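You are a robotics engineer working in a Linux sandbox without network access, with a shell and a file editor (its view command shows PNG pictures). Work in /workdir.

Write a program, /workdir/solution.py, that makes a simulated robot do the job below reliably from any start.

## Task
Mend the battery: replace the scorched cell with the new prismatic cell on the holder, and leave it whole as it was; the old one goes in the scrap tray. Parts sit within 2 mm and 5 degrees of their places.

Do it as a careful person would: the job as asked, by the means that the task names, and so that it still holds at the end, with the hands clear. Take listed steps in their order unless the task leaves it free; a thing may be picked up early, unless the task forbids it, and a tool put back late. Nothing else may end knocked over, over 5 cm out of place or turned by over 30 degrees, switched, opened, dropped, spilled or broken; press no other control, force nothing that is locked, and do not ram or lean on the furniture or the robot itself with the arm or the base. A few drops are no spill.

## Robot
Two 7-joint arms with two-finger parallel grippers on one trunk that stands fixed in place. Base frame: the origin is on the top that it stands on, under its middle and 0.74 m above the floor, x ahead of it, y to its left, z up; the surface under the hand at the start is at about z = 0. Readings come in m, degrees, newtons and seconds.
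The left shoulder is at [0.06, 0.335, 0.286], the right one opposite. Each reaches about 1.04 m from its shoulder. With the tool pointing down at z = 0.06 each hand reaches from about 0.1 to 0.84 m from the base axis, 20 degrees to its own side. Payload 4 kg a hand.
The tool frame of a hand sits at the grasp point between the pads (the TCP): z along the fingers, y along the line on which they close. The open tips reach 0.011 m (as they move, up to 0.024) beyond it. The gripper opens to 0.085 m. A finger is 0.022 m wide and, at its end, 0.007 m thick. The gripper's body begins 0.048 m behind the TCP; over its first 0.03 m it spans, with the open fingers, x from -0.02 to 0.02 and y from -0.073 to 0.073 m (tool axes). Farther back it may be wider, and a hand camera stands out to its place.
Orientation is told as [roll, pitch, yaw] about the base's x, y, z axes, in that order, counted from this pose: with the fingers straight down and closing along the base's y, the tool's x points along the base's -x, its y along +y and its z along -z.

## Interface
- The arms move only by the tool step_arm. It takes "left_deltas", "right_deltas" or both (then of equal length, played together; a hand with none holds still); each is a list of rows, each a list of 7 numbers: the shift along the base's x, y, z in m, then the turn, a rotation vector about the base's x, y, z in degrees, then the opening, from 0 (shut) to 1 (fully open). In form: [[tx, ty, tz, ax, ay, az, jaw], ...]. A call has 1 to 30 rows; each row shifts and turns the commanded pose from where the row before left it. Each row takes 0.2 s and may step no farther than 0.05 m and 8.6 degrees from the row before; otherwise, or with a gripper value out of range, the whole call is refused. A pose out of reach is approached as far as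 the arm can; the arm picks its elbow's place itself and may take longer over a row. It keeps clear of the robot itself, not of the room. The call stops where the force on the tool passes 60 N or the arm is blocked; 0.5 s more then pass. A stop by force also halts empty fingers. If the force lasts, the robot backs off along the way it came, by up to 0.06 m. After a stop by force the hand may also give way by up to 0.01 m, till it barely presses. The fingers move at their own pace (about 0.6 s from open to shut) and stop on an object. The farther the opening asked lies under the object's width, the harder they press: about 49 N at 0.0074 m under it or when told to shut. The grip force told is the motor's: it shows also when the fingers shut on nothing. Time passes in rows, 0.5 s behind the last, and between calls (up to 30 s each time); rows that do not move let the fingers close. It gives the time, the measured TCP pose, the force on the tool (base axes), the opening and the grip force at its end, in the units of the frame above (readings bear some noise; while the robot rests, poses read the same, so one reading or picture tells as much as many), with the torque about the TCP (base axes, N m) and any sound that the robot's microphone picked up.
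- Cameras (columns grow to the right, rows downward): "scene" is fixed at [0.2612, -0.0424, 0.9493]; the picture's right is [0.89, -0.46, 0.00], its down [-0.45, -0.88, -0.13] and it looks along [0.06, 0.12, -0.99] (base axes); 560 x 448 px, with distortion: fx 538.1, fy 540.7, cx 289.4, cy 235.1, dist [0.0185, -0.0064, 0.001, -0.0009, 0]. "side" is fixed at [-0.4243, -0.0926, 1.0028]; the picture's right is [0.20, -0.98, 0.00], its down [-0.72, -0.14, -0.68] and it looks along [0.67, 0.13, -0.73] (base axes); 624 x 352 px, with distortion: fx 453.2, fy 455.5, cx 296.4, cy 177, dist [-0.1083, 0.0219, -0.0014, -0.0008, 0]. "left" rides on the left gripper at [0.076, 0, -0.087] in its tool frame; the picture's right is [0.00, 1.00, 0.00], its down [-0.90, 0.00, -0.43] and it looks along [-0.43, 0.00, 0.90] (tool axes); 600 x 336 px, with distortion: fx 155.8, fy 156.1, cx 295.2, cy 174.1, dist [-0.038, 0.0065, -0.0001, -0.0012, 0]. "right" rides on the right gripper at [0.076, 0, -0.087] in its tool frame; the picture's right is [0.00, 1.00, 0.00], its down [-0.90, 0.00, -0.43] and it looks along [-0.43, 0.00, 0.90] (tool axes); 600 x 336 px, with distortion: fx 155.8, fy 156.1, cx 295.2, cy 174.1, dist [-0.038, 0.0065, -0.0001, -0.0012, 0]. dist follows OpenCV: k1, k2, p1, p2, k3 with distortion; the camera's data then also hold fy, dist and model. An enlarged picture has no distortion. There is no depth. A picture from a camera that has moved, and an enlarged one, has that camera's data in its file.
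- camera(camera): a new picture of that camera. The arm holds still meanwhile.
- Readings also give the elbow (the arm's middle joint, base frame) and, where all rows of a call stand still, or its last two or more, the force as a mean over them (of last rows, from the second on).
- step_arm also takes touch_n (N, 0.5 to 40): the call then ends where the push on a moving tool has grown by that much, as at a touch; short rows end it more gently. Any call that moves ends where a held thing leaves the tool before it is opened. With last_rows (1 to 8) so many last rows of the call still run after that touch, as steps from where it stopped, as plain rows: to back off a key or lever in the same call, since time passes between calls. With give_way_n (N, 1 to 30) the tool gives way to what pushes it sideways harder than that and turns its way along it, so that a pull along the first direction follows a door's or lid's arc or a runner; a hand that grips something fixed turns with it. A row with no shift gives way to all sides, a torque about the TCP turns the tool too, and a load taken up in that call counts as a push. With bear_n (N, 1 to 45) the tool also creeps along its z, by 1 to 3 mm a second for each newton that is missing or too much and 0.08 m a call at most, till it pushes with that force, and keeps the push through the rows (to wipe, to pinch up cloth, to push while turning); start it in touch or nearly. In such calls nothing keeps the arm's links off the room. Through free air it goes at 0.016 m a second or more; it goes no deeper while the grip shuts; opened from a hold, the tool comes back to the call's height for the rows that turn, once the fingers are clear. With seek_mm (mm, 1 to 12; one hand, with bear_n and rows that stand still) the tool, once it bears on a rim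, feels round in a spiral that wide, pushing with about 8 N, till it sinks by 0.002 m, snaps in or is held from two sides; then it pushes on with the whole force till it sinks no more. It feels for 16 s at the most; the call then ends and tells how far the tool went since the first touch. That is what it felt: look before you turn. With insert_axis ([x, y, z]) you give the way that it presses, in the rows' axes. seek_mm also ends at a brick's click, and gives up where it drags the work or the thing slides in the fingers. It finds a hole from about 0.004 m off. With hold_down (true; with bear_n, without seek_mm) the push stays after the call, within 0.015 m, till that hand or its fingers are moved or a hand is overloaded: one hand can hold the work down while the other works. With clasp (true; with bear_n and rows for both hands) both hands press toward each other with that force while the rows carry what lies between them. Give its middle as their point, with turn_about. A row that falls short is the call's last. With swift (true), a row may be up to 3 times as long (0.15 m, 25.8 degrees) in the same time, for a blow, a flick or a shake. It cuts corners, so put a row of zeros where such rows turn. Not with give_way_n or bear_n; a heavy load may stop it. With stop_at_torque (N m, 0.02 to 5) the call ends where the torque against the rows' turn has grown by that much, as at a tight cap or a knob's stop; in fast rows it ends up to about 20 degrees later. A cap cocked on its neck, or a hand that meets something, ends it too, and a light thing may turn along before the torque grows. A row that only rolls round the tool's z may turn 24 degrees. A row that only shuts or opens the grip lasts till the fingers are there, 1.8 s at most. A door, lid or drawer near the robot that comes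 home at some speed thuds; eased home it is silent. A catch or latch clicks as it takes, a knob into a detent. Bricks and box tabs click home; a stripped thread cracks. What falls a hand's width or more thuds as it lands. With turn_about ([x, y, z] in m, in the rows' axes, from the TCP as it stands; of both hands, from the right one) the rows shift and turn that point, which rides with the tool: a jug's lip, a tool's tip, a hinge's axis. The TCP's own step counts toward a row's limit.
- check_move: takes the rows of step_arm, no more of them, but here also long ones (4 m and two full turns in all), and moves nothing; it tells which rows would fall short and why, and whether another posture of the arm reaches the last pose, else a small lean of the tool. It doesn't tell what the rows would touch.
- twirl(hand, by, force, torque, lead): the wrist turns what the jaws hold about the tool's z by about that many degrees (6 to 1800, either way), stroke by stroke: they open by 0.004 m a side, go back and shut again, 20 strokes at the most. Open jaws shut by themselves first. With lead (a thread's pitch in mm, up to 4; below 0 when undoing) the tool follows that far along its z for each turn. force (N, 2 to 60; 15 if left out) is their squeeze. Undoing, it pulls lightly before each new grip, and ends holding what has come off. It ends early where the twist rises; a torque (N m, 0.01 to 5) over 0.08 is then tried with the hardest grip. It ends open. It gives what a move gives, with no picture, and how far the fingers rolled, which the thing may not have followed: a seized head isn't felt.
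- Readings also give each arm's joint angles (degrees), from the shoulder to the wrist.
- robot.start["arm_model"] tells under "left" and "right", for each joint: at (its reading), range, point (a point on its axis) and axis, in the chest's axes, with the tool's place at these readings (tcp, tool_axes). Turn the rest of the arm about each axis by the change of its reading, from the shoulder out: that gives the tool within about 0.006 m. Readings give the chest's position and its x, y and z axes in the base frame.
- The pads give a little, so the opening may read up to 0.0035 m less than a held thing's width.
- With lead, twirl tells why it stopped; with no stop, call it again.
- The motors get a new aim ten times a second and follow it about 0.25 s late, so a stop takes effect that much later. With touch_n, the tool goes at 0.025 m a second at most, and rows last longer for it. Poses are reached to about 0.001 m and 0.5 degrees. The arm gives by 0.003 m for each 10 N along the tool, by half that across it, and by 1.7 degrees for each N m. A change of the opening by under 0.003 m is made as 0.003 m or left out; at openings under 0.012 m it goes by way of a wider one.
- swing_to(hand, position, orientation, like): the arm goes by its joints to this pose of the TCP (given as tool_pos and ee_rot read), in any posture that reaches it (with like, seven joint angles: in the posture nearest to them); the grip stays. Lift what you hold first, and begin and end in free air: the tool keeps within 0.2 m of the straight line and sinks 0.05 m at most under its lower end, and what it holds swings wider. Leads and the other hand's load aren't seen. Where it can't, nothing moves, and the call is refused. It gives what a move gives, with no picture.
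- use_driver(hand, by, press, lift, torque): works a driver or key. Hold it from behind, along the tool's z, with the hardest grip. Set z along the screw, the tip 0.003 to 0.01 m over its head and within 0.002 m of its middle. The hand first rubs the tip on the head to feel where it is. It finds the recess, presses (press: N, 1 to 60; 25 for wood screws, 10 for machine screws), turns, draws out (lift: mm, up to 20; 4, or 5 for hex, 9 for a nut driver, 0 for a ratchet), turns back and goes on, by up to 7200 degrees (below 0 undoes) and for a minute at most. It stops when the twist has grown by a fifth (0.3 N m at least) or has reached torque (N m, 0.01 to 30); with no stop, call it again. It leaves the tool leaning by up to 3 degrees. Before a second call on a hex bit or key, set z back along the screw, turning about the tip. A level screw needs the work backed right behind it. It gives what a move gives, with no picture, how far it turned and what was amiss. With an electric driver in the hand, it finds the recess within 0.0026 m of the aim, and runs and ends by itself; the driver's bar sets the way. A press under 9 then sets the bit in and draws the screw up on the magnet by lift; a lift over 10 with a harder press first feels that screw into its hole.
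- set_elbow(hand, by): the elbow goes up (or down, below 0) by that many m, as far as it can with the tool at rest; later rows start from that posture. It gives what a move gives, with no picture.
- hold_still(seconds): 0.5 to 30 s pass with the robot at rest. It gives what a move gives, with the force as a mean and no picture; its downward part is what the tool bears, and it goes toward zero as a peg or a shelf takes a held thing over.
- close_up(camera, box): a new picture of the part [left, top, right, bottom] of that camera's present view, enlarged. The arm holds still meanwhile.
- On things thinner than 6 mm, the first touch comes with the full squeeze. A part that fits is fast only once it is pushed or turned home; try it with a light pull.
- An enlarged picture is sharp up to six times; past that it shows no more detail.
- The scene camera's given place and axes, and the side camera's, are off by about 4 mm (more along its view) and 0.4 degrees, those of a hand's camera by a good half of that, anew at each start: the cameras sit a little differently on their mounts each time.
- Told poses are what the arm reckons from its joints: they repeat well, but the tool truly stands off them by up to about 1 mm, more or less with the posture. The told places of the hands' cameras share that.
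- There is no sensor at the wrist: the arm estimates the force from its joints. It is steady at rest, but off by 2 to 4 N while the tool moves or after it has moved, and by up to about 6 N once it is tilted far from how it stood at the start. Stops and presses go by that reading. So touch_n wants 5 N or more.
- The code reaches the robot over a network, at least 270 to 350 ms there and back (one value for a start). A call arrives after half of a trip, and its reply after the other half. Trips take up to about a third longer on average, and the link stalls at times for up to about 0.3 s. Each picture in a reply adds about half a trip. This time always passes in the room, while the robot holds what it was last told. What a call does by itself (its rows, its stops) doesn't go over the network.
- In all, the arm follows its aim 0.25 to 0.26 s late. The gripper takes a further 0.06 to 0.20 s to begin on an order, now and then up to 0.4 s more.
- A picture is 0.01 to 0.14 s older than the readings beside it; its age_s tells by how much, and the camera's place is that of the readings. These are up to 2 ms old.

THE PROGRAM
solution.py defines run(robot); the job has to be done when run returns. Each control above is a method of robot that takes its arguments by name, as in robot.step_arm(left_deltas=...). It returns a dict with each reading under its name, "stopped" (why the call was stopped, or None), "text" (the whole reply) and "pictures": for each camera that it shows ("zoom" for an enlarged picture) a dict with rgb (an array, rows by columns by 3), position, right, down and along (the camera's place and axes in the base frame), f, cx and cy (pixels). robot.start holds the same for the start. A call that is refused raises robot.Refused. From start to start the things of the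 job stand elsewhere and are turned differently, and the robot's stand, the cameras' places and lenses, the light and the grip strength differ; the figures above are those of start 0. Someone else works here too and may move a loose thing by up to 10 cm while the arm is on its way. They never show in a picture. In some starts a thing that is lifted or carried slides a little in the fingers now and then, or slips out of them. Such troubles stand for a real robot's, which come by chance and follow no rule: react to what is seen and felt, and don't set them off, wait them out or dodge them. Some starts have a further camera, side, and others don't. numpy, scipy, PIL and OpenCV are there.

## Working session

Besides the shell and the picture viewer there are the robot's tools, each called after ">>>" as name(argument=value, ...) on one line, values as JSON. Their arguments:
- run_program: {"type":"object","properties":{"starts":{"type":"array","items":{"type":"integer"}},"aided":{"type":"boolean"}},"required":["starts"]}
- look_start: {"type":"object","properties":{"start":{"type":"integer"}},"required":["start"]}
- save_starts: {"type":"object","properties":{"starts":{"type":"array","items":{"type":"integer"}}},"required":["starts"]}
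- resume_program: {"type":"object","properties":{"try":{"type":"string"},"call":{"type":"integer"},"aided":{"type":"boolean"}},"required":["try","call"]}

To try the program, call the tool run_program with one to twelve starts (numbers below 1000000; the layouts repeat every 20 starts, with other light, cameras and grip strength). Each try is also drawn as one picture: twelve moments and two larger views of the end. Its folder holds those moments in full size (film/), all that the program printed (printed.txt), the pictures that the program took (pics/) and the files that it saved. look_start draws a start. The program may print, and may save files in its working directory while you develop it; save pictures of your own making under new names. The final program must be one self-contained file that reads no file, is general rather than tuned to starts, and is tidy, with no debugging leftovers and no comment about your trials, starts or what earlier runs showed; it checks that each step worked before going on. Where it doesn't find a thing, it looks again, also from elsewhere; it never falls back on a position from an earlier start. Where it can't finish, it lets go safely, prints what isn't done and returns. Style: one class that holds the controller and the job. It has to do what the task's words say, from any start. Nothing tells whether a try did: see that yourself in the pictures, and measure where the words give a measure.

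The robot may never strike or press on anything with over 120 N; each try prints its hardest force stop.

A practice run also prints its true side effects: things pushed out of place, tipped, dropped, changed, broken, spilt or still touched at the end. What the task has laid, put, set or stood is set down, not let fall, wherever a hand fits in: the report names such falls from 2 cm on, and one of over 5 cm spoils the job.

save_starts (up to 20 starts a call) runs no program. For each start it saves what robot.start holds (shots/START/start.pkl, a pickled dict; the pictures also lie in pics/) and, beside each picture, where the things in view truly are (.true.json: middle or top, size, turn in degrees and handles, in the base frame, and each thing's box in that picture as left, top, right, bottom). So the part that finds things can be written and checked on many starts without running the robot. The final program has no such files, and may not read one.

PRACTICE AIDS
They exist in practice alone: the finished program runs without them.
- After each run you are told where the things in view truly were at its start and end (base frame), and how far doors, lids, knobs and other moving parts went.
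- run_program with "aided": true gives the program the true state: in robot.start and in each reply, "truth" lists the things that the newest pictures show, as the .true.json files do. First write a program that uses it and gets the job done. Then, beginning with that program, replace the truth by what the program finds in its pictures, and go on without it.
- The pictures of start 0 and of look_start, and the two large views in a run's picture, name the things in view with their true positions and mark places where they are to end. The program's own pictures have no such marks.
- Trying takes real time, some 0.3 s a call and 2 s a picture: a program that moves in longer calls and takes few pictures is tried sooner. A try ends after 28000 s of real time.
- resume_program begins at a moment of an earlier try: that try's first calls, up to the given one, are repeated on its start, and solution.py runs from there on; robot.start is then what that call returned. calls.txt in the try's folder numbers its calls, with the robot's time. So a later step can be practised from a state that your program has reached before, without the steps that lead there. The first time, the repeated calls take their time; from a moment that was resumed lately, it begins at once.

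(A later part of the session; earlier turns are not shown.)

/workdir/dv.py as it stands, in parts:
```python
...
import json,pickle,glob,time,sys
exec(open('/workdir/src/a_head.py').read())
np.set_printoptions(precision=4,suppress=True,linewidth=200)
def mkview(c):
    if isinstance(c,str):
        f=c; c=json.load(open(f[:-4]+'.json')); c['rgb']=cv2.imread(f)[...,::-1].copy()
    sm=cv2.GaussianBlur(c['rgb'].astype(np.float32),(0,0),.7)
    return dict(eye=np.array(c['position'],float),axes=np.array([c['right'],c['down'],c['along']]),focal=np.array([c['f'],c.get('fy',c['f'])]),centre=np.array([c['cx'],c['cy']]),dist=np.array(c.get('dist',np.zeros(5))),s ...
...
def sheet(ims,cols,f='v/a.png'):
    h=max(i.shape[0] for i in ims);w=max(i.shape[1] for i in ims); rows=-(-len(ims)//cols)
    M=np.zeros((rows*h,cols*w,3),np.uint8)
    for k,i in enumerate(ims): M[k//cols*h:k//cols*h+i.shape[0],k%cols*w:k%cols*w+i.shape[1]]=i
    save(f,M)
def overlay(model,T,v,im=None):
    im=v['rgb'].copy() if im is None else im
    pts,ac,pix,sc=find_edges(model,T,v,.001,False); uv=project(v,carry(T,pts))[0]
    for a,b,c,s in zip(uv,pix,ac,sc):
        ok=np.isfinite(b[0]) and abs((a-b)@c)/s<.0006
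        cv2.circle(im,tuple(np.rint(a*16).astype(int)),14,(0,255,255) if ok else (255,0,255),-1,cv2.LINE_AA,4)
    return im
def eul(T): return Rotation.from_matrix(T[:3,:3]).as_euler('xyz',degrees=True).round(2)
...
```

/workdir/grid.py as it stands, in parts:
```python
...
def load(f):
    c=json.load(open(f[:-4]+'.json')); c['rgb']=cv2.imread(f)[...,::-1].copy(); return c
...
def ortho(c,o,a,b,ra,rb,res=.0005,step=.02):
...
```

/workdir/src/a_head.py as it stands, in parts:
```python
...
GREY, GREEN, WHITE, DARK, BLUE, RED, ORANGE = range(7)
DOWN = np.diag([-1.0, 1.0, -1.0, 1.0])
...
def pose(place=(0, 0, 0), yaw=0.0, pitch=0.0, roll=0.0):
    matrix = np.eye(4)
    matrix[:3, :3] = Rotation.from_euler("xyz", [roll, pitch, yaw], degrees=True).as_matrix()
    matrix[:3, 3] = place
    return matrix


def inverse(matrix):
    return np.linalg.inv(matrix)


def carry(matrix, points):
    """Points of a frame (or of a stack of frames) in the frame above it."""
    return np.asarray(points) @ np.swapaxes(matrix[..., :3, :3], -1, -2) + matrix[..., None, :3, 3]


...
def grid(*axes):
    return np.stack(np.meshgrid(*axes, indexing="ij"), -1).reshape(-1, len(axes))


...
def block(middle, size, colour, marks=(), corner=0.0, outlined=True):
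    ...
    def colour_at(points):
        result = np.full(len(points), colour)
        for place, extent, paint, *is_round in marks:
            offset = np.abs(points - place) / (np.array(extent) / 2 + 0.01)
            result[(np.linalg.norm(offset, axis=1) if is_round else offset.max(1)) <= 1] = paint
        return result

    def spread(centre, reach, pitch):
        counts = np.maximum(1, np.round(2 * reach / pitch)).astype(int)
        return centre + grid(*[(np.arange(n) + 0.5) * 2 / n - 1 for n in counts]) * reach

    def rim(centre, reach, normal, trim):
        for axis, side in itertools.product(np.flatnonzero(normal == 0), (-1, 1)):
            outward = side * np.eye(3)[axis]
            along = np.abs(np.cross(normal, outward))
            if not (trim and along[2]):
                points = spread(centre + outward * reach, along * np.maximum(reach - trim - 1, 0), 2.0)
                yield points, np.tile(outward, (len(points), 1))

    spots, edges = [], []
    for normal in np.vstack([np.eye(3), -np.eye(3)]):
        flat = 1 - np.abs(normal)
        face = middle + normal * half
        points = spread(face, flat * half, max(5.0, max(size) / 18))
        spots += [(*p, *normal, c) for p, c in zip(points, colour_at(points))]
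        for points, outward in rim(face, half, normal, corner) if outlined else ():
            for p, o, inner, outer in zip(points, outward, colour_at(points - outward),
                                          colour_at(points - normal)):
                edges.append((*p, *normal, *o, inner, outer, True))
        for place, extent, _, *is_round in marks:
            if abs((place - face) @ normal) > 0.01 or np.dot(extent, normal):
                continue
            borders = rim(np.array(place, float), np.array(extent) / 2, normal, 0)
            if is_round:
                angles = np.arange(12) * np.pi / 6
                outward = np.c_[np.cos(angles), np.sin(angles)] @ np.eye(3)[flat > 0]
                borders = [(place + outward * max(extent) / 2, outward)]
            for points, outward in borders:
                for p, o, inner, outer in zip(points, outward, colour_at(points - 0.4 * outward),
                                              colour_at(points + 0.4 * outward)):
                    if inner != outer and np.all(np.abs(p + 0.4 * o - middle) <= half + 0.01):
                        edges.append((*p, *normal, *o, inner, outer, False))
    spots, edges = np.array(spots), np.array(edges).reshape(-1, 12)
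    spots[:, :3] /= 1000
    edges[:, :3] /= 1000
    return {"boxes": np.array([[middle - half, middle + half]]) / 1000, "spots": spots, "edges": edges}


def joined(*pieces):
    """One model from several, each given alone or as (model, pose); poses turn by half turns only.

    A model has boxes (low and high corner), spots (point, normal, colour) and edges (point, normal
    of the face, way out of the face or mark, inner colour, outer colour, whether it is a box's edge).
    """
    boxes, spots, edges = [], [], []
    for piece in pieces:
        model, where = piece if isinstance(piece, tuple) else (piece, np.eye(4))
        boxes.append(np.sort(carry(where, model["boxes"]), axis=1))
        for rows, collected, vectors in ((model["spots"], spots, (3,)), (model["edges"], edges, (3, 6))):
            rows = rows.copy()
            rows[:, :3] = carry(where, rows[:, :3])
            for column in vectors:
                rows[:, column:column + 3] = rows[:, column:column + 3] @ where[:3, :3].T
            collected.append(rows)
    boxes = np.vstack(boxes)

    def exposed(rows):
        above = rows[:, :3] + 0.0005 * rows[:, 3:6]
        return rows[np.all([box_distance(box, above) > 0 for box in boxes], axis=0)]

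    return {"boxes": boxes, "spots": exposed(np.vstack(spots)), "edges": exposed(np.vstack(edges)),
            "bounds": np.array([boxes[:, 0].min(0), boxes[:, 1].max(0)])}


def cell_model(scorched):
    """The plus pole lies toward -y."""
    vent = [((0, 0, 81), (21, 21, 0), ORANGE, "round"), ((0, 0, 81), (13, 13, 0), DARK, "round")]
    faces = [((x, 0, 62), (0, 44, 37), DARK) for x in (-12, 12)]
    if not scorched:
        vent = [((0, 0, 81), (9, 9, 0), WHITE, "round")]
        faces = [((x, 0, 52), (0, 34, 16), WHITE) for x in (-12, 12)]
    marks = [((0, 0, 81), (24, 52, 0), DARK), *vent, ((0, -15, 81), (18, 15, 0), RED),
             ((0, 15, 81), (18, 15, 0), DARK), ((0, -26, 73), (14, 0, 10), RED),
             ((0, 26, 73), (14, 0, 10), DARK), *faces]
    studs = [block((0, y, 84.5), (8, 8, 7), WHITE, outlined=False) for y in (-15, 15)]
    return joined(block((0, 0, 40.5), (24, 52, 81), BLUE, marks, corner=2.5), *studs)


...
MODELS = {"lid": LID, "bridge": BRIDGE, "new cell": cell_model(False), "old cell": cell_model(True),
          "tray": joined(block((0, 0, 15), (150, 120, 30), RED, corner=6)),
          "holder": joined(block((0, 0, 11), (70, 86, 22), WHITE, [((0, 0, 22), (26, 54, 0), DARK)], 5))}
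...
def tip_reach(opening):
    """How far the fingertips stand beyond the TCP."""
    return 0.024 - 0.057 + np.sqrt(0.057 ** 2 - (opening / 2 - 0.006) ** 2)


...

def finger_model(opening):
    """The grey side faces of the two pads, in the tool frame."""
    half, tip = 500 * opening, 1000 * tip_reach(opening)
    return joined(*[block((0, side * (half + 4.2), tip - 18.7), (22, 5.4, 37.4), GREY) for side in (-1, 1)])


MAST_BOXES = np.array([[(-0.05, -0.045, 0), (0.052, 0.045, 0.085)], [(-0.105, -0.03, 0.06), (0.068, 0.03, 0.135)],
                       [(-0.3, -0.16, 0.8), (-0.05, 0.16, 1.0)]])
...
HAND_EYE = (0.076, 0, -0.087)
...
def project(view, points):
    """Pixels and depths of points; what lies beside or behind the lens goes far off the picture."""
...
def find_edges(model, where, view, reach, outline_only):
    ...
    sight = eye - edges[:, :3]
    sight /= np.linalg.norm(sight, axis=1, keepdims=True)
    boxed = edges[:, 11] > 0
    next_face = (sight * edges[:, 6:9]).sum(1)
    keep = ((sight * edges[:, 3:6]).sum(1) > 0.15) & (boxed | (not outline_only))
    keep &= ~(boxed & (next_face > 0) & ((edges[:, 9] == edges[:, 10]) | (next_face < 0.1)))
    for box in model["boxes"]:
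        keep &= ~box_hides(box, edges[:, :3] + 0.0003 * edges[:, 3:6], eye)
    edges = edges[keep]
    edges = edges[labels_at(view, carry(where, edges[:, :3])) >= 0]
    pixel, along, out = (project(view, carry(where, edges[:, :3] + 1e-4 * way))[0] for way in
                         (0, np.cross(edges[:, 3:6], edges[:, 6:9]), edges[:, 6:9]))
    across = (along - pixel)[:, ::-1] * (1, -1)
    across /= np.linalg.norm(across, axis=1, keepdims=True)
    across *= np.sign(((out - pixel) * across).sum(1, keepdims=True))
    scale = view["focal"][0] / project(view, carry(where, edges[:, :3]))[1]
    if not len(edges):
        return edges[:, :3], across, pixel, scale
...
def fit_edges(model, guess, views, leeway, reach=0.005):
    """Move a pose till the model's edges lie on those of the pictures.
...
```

View /workdir/v/a.png

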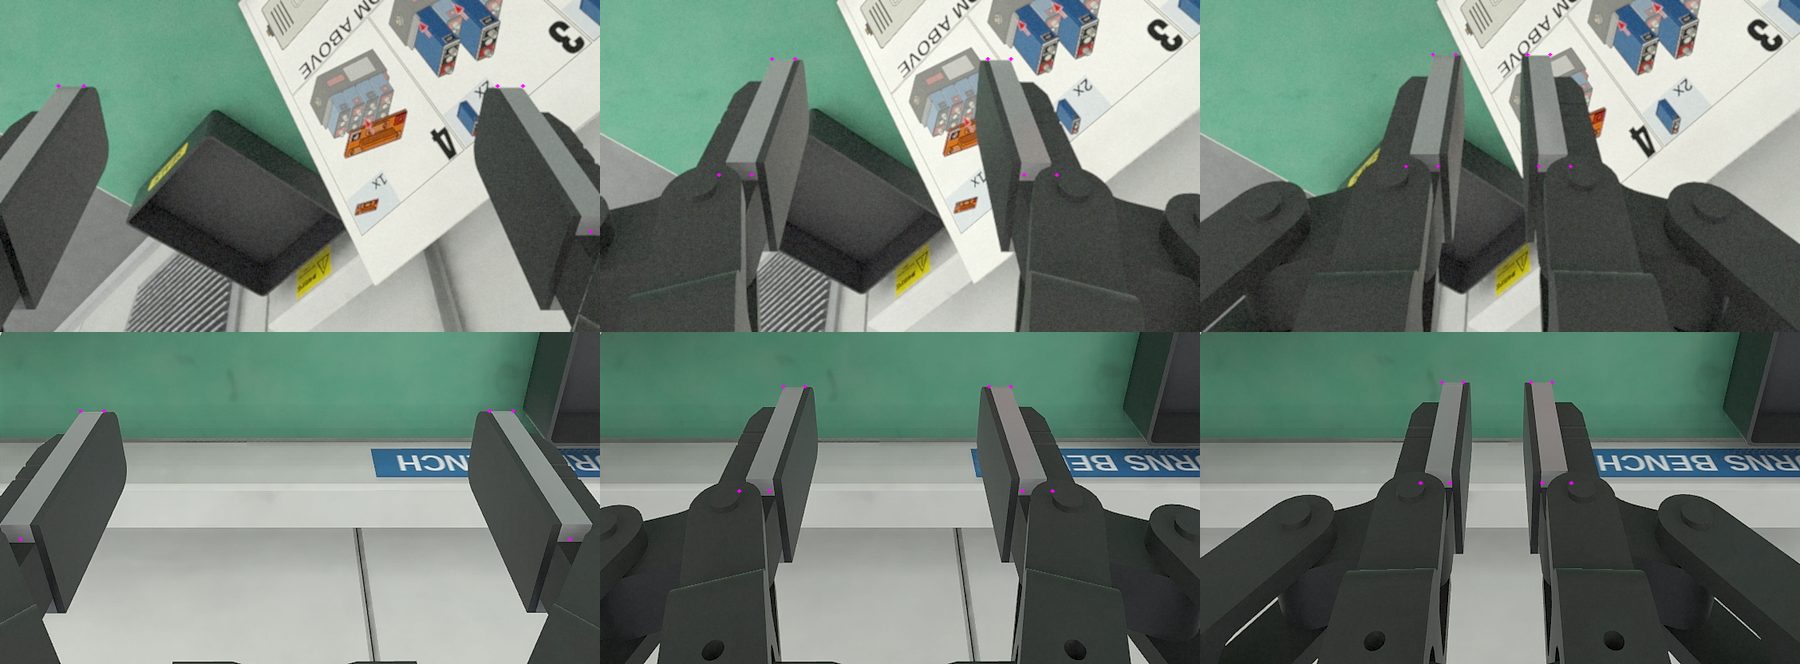

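View /workdir/v/b.png

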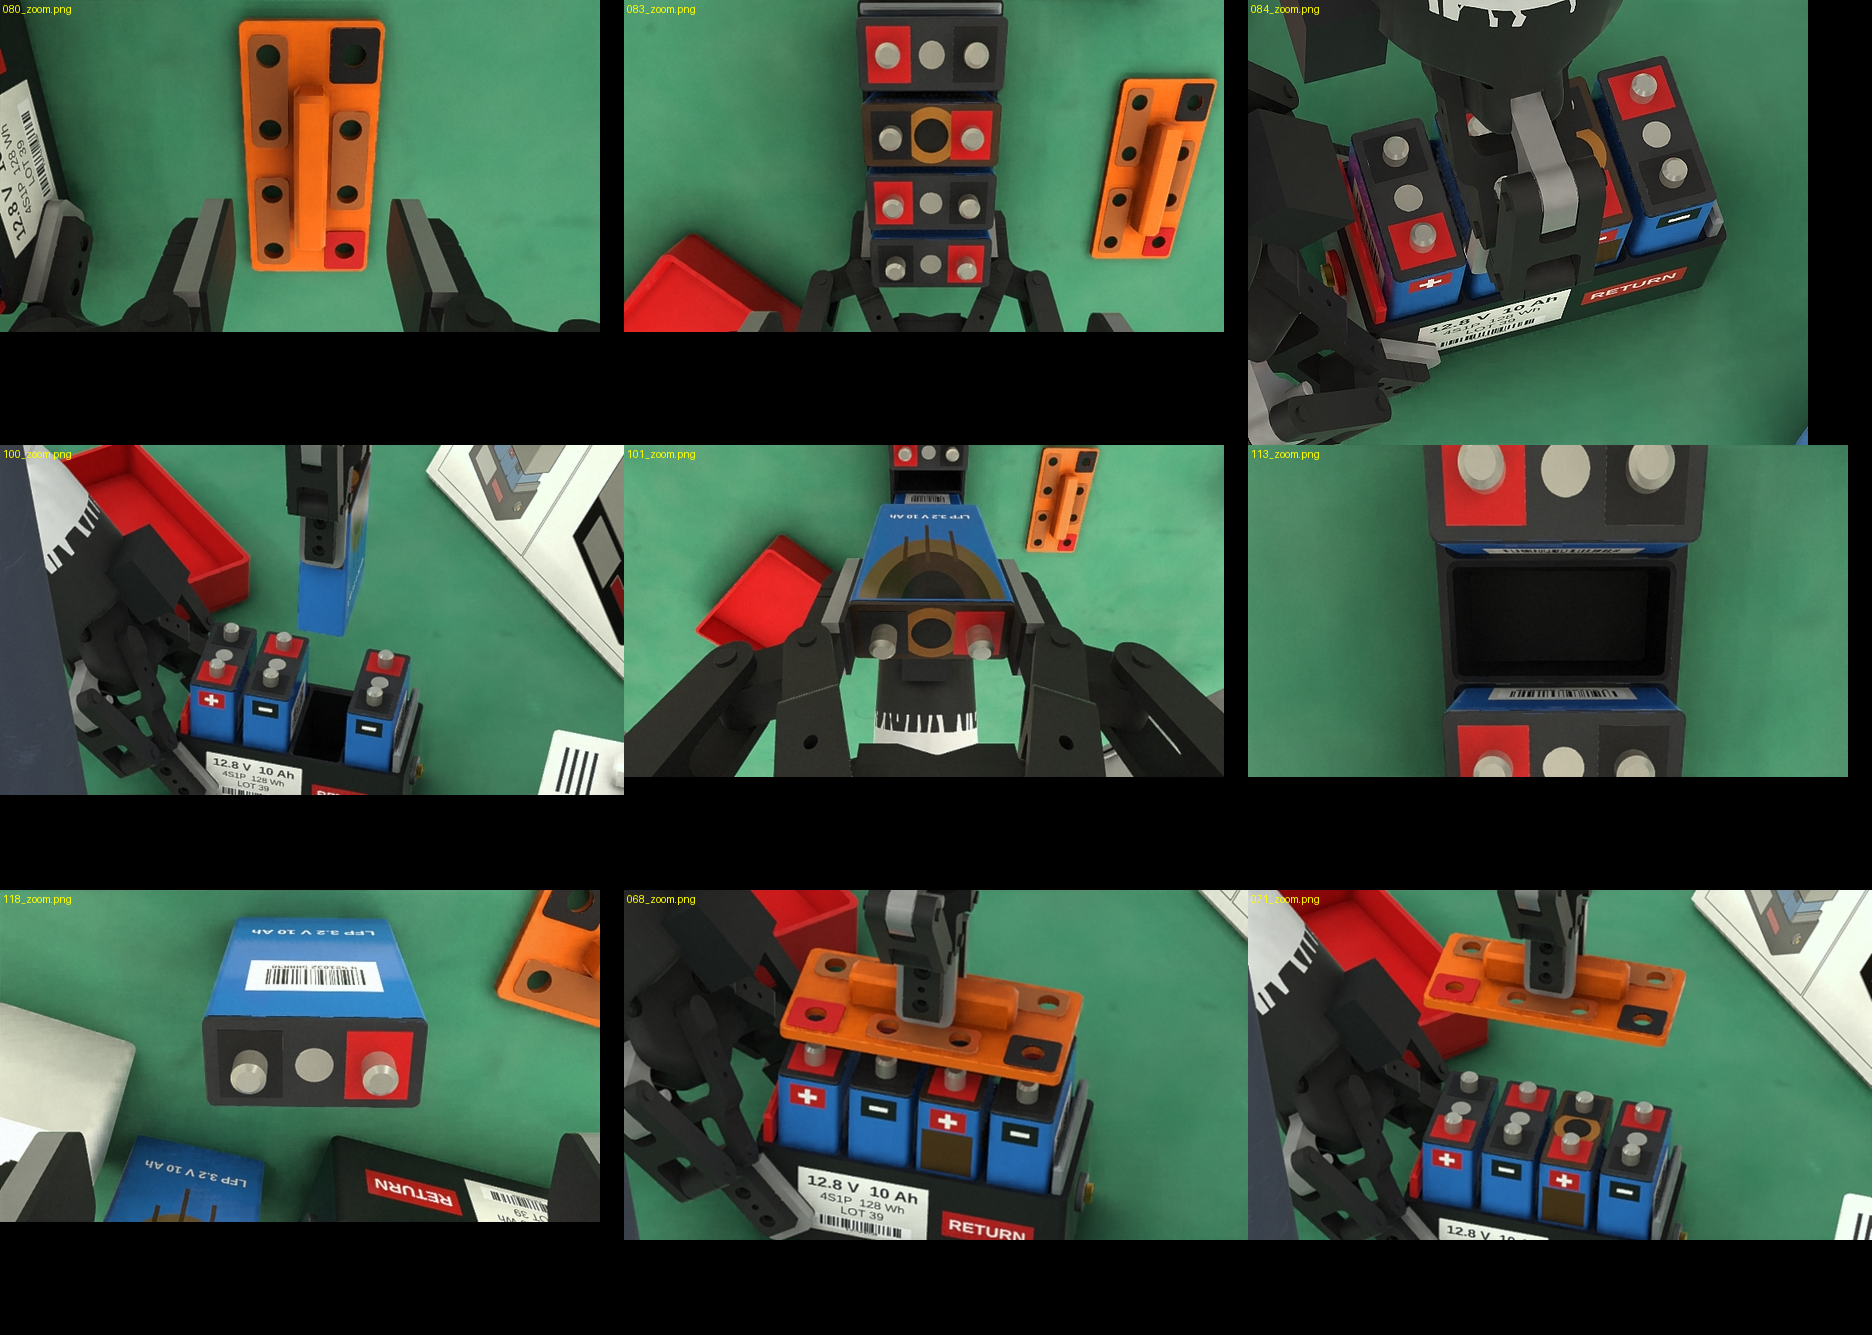

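```bash
cd /workdir; cat > t.py <<'E'
from dv import *
AX=np.array([[0,1,0],[-.9030,0,-.4296],[-.4296,0,.9030]])
def eye_error(views, openings):
    shift = np.zeros(3)
    for step,n in ((0.001,8), (0.0003,4), (0.0001,4)):
        shifts = shift + step * (grid(*[np.arange(-n, n+1)] * 3)*(1,1,2.5))@AX
        scores = 0
        for view, opening in zip(views, openings):
            tip = tip_reach(opening)
            for side in (-1, 1):
                def seen(y, z):
                    points = grid([0.011], side * (opening / 2 + np.atleast_1d(y)), tip - np.atleast_1d(z))
                    x, y = np.moveaxis(project(view, points - shifts[:, None])[0], -1, 0).astype(np.float32)
                    return np.log(cv2.remap(view["smooth"], x, y, cv2.INTER_LINEAR,borderMode=cv2.BORDER_REPLICATE) + 20)
                along, across = np.linspace(0.003, 0.028, 12), np.linspace(0.0025, 0.0055, 3)
                gap=max(step*.7,.0002)
                scores += np.minimum(seen(A + gap, along) - seen(A - gap, along), 0.9).mean((1, 2))*2
                for a,b in ((seen(B - gap, along),seen(B + gap, along)),(seen(across, gap),seen(across, -gap))):
                    scores += np.minimum(np.abs(a-b).max(-1),.7).mean(1)
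                scores += np.minimum(seen(across, C- gap) - seen(across, C+gap), 0.4).mean((1, 2))
        shift = shifts[scores.argmax()]
    return shift*1000,scores.max()/len(views)
D={}
for h,fs,op in(('right',(7,9,11),(.0851,.042,.014)),('left',(14,16,18),(.0851,.0428,.014))):
    D[h]=[dict(mkview(f'runs/011_start9/pics/{f:03d}_zoom.png'),eye=np.array(HAND_EYE),axes=AX) for f in fs],op
A,B,C=.0015,.0069,.0315
for nm,vals in(('C',np.arange(.030,.034,.0005)),('A',np.arange(.0009,.0021,.0002)),('B',np.arange(.0061,.0075,.0002))):
    sc=[]
    for x in vals:
        globals()[nm]=x; r=[eye_error(*D[h]) for h in D]; sc.append(r[0][1]+r[1][1]); print(nm,round(x,4),r)
    globals()[nm]=vals[np.argmax(sc)]
print(A,B,C)
for h in D:
    for v,o in zip(*D[h]): print(h,o,eye_error([v],[o]))
E
python3 t.py; grep -n "118\|11[5-9]" runs/006_start2/calls.txt | head; cat runs/006_start2/pics/118_zoom.json; grep -n "prismatic" runs/006_start2/printed.txt | head -3
```

```text
C 0.03 [(array([-5.9508,  2.    , 10.1806]), np.float32(3.5819514)), (array([-2.9313,  0.7   ,  2.2044]), np.float32(4.0872064))]
C 0.0305 [(array([-5.9508,  2.    , 10.1806]), np.float32(3.5955718)), (array([-2.9682,  0.7   ,  7.1701]), np.float32(4.0433345))]
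C 0.031 [(array([-5.9508,  2.    , 10.1806]), np.float32(3.68394)), (array([-2.9313,  0.7   ,  2.2044]), np.float32(4.0846753))]
C 0.0315 [(array([-5.9508,  2.    , 10.1806]), np.float32(3.7133284)), (array([-2.9313,  0.7   ,  2.2044]), np.float32(4.0830956))]
C 0.032 [(array([-5.9508,  2.    , 10.1806]), np.float32(3.6042569)), (array([-2.9313,  0.7   ,  2.2044]), np.float32(4.0869336))]
C 0.0325 [(array([-5.9508,  2.    , 10.1806]), np.float32(3.5730603)), (array([-2.9313,  0.7   ,  2.2044]), np.float32(4.08524))]
C 0.033 [(array([-5.8947,  2.    , 10.761 ]), np.float32(3.6867793)), (array([-2.9313,  0.7   ,  2.2044]), np.float32(4.083184))]
C 0.0335 [(array([-5.9679,  2.    , 10.4494]), np.float32(3.8882968)), (array([-2.9655,  0.7   ,  2.7419]), np.float32(4.1463256))]
C 0.034 [(array([-5.9337,  2.    ,  9.9119]), np.float32(3.8793857)), (array([-2.9484,  0.7   ,  2.4731]), np.float32(4.2832355))]
A 0.0009 [(array([-6.2388,  2.5   , 10.3205]), np.float32(2.0858822)), (array([-3.3438,  0.2   ,  2.8387]), np.float32(2.640402))]
A 0.0011 [(array([-6.4365,  2.1   , 10.5033]), np.float32(2.436122)), (array([-3.1461,  0.3   ,  2.6559]), np.float32(2.7158089))]
A 0.0013 [(array([-6.1314,  2.    , 10.0947]), np.float32(3.1394231)), (array([-3.3438,  0.7   ,  2.8387]), np.float32(3.3552706))]
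A 0.0015 [(array([-5.9337,  2.    ,  9.9119]), np.float32(3.8793857)), (array([-2.9484,  0.7   ,  2.4731]), np.float32(4.2832355))]
A 0.0017 [(array([-5.736 ,  2.    ,  9.7292]), np.float32(4.013239)), (array([-2.7336,  0.7   ,  2.0216]), np.float32(4.4573345))]
A 0.0019 [(array([-5.4309,  2.    ,  9.3206]), np.float32(3.504607)), (array([-2.5359,  0.7   ,  1.8389]), np.float32(3.7577295))]
B 0.0061 [(array([-5.736 ,  2.    ,  9.7292]), np.float32(3.0526679)), (array([-2.7336,  0.7   ,  2.0216]), np.float32(3.3381748))]
B 0.0063 [(array([-5.736 ,  2.    ,  9.7292]), np.float32(3.119113)), (array([-2.7336,  0.7   ,  2.0216]), np.float32(3.4038408))]
B 0.0065 [(array([-5.736 ,  2.    ,  9.7292]), np.float32(3.3801737)), (array([-2.841 ,  0.7   ,  2.2474]), np.float32(3.9305983))]
B 0.0067 [(array([-5.736 ,  2.    ,  9.7292]), np.float32(3.7970545)), (array([-2.841 ,  0.7   ,  2.2474]), np.float32(4.4359393))]
B 0.0069 [(array([-5.736 ,  2.    ,  9.7292]), np.float32(4.013239)), (array([-2.7336,  0.7   ,  2.0216]), np.float32(4.4573345))]
B 0.0071 [(array([-5.5383,  2.    ,  9.5464]), np.float32(3.8859203)), (array([-2.6433,  0.7   ,  2.0646]), np.float32(3.9745731))]
B 0.0073 [(array([-5.5383,  2.    ,  9.5464]), np.float32(3.4456174)), (array([-2.6433,  0.7   ,  2.0646]), np.float32(3.4599354))]
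0.0017000000000000003 0.006899999999999999 0.034
right 0.0851 (array([-5.6457,  2.1   ,  9.7721]), np.float32(3.8145108))
right 0.042 (array([-5.736 ,  2.    ,  9.7292]), np.float32(4.145099))
right 0.014 (array([-5.4309,  2.    ,  9.3206]), np.float32(4.356506))
left 0.0851 (array([-2.7507,  0.7   ,  2.2904]), np.float32(5.0586085))
left 0.0428 (array([-2.7336,  0.7   ,  2.0216]), np.float32(4.656184))
left 0.014 (array([-1.7964,  0.7   ,  1.9138]), np.float32(4.5636992))
73:73 116.0 s step_arm
74:74 117.1 s step_arm
75:75 118.1 s step_arm
76:76 119.2 s step_arm
{"position": [0.1748, -0.112, 0.2171], "right": [-0.2771, 0.9609, 0.0006], "down": [0.8674, 0.2498, 0.4303], "along": [0.4133, 0.1197, -0.9027], "f": 655.4, "cx": 306.7, "cy": 127.8, "age_s": 0.032}20:    prismatic cell [0.349, 0.042, 0.048] -91.0 0 [0.004, 0.092]
21:    prismatic cell [0.348, 0.014, 0.048] 89.0 0 [0.004, 0.092]
22:    prismatic cell [0.247, -0.091, 0.044] -164.0 0 [0.0, 0.088]
```

```bash
cd /workdir; python3 - <<'E'
s=open('src/a_head.py').read()
old=s[s.index("    def rim(centre, reach, normal, trim):"):s.index("    spots, edges = [], []\n    for normal")]
new='''    def rim(centre, reach, normal, trim):
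        for axis, side in itertools.product(np.flatnonzero(normal == 0), (-1, 1)):
            outward = side * np.eye(3)[axis]
            along = np.abs(np.cross(normal, outward))
            points = spread(centre + outward * reach, along * np.maximum(reach - trim - 1, 0), 2.0)
            yield points, np.tile(outward, (len(points), 1)), trim * along[2] / 1000

'''
s=s.replace(old,new)
s=s.replace('''        for points, outward in rim(face, half, normal, corner) if outlined else ():
            for p, o, inner, outer in zip(points, outward, colour_at(points - outward),
                                          colour_at(points - normal)):
                edges.append((*p, *normal, *o, inner, outer, True))''','''        for points, outward, radius in rim(face, half, normal, corner) if outlined else ():
            for p, o, inner, outer in zip(points, outward, colour_at(points - outward),
                                          colour_at(points - normal)):
                edges.append((*p, *normal, *o, inner, outer, True, radius))''')
s=s.replace("borders = [(place + outward * max(extent) / 2, outward)]","borders = [(place + outward * max(extent) / 2, outward, 0)]")
s=s.replace("            for points, outward in borders:","            for points, outward, _ in borders:")
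s=s.replace("edges.append((*p, *normal, *o, inner, outer, False))","edges.append((*p, *normal, *o, inner, outer, False, 0))")
s=s.replace("reshape(-1, 12)","reshape(-1, 13)")
s=s.replace('''    of the face, way out of the face or mark, inner colour, outer colour, whether it is a box's edge).''','''    of the face, way out of the face or mark, inner colour, outer colour, whether it is a box's edge,
    radius of its rounding).''')
s=s.replace('''    edges = edges[keep]
''','''    edges, sight = edges[keep], sight[keep]
    corner = edges[:, 3:6] + edges[:, 6:9]
    grazed = np.cross(sight, (0, 0, 1))
    grazed *= np.sign((grazed * corner).sum(1, keepdims=True)) / np.linalg.norm(grazed, axis=1, keepdims=True)
    edges[:, :3] += edges[:, 12:] * (grazed - corner)
''')
a=s.index("def finger_model"); b=s.index("MAST_BOXES")
s=s[:a]+s[b:]
s=s.replace("(0, 44, 37), DARK) for x in (-12, 12)]","(0, 44, 37), DARK) for x in (-12, 12)]")
s+='''

def eye_error(views, openings):
    """How far a hand's camera sits from its given place, from views of the grey sides of its finger pads.

    The views are given in the tool frame.
    """
    along, across = np.linspace(0.003, 0.028, 12), np.linspace(0.0025, 0.0055, 3)
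    error = np.zeros(3)
    for step, count in ((0.001, 10), (0.0003, 4), (0.0001, 4)):
        errors = error + step * (grid(*[np.arange(-count, count + 1)] * 3) * (1, 1, 2.5)) @ views[0]["axes"]
        gap, scores = max(0.7 * step, 0.0002), 0
        for (view, opening), side in itertools.product(zip(views, openings), (-1, 1)):
            def shade(outward, back):
                points = grid([0.011], side * (opening / 2 + np.atleast_1d(outward)),
                              tip_reach(opening) - np.atleast_1d(back))
                x, y = np.moveaxis(project(view, points - errors[:, None])[0], -1, 0).astype(np.float32)
                return np.log(cv2.remap(view["smooth"], x, y, cv2.INTER_LINEAR, borderMode=cv2.BORDER_REPLICATE) + 20)

            scores += 2 * np.minimum(shade(0.0016 + gap, along) - shade(0.0016 - gap, along), 0.9).mean((1, 2))
            for contrast in (shade(0.0068 - gap, along) - shade(0.0068 + gap, along),
                             shade(across, gap) - shade(across, -gap)):
                scores += np.minimum(np.abs(contrast).max(-1), 0.7).mean(1)
        error = errors[scores.argmax()]
    return error
'''
open('src/a_head.py','w').write(s)
E
cat > t.py <<'E'
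from dv import *
import grid as G
ims=[]
for f,m,T in (('runs/006_start2/pics/118_zoom.png','new cell',pose((.247,-.091,0),-164)),('runs/006_start2/pics/101_zoom.png','old cell',None),('runs/006_start2/pics/125_zoom.png','new cell',None)):
    v=mkview(f)
    if T is None:
        AX=np.array([[0,1,0],[-.9030,0,-.4296],[-.4296,0,.9030]])
        W=np.eye(4); W[:3,:3]=v['axes'].T@AX; W[:3,3]=v['eye']-W[:3,:3]@HAND_EYE
        best=None
        for yaw in(0,180):
          for dy in (-.003,0,.003):
            r=fit_edges(MODELS[m],W@inverse(pose((0,dy,.071),yaw)@DOWN),[v],(.004,.004,.006,2,4,2))
            print(m,yaw,dy,r[1],(inverse(r[0])@W)[:3,3],eul(inverse(r[0])@W@DOWN))
            if best is None or r[1]>best[1]: best=r
        T,sh=best
    else: T,sh=fit_edges(MODELS[m],T,[v],(.004,.004,.004,1,1,5)); print(T[:3,3],eul(T),sh)
    ims.append(overlay(MODELS[m],T,v))
    c=G.load(f); sx=np.sign((inverse(T)@[*v['eye'],1])[0])
    ims.append(G.ortho(c,carry(T,[[sx*.012,0,0]])[0],T[:3,1],T[:3,2],(-.03,.03),(0,.082),.0002,.01))
    ims.append(G.ortho(c,carry(T,[[0,0,.081]])[0],T[:3,1],T[:3,0],(-.03,.03),(-.02,.02),.0001,.005))
sheet(ims,3)
E
python3 t.py
```

```text
[ 0.2479 -0.0891  0.0022] [  -0.04    0.81 -164.8 ] 0.9318181818181818
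old cell 0 -0.003 0.4904214559386973 [ 0.     -0.0026  0.0699] [0.12 1.64 0.18]
old cell 0 0 0.4904214559386973 [ 0.     -0.0026  0.0699] [0.14 1.63 0.18]
old cell 0 0.003 0.4942528735632184 [ 0.     -0.0026  0.0699] [0.16 1.63 0.19]
old cell 180 -0.003 0.5801526717557252 [0.0003 0.0025 0.0691] [   0.05    1.02 -179.72]
old cell 180 0 0.5801526717557252 [0.0004 0.0025 0.0691] [   0.03    1.01 -179.73]
old cell 180 0.003 0.5801526717557252 [0.0003 0.0025 0.0691] [   0.02    1.06 -179.76]
new cell 0 -0.003 0.7990867579908676 [ 0.0013 -0.0026  0.0707] [0.08 1.45 0.34]
new cell 0 0 0.7808219178082192 [ 0.001  -0.0027  0.0711] [0.38 1.28 0.26]
new cell 0 0.003 0.7853881278538812 [ 0.0009 -0.0027  0.0712] [0.42 1.27 0.32]
new cell 180 -0.003 0.8356164383561644 [-0.001   0.0027  0.0711] [   0.36    1.29 -179.68]
new cell 180 0 0.8447488584474886 [-0.0011  0.0026  0.071 ] [   0.25    1.36 -179.54]
new cell 180 0.003 0.8401826484018264 [-0.0014  0.0026  0.0707] [  -0.05    1.47 -179.69]
```

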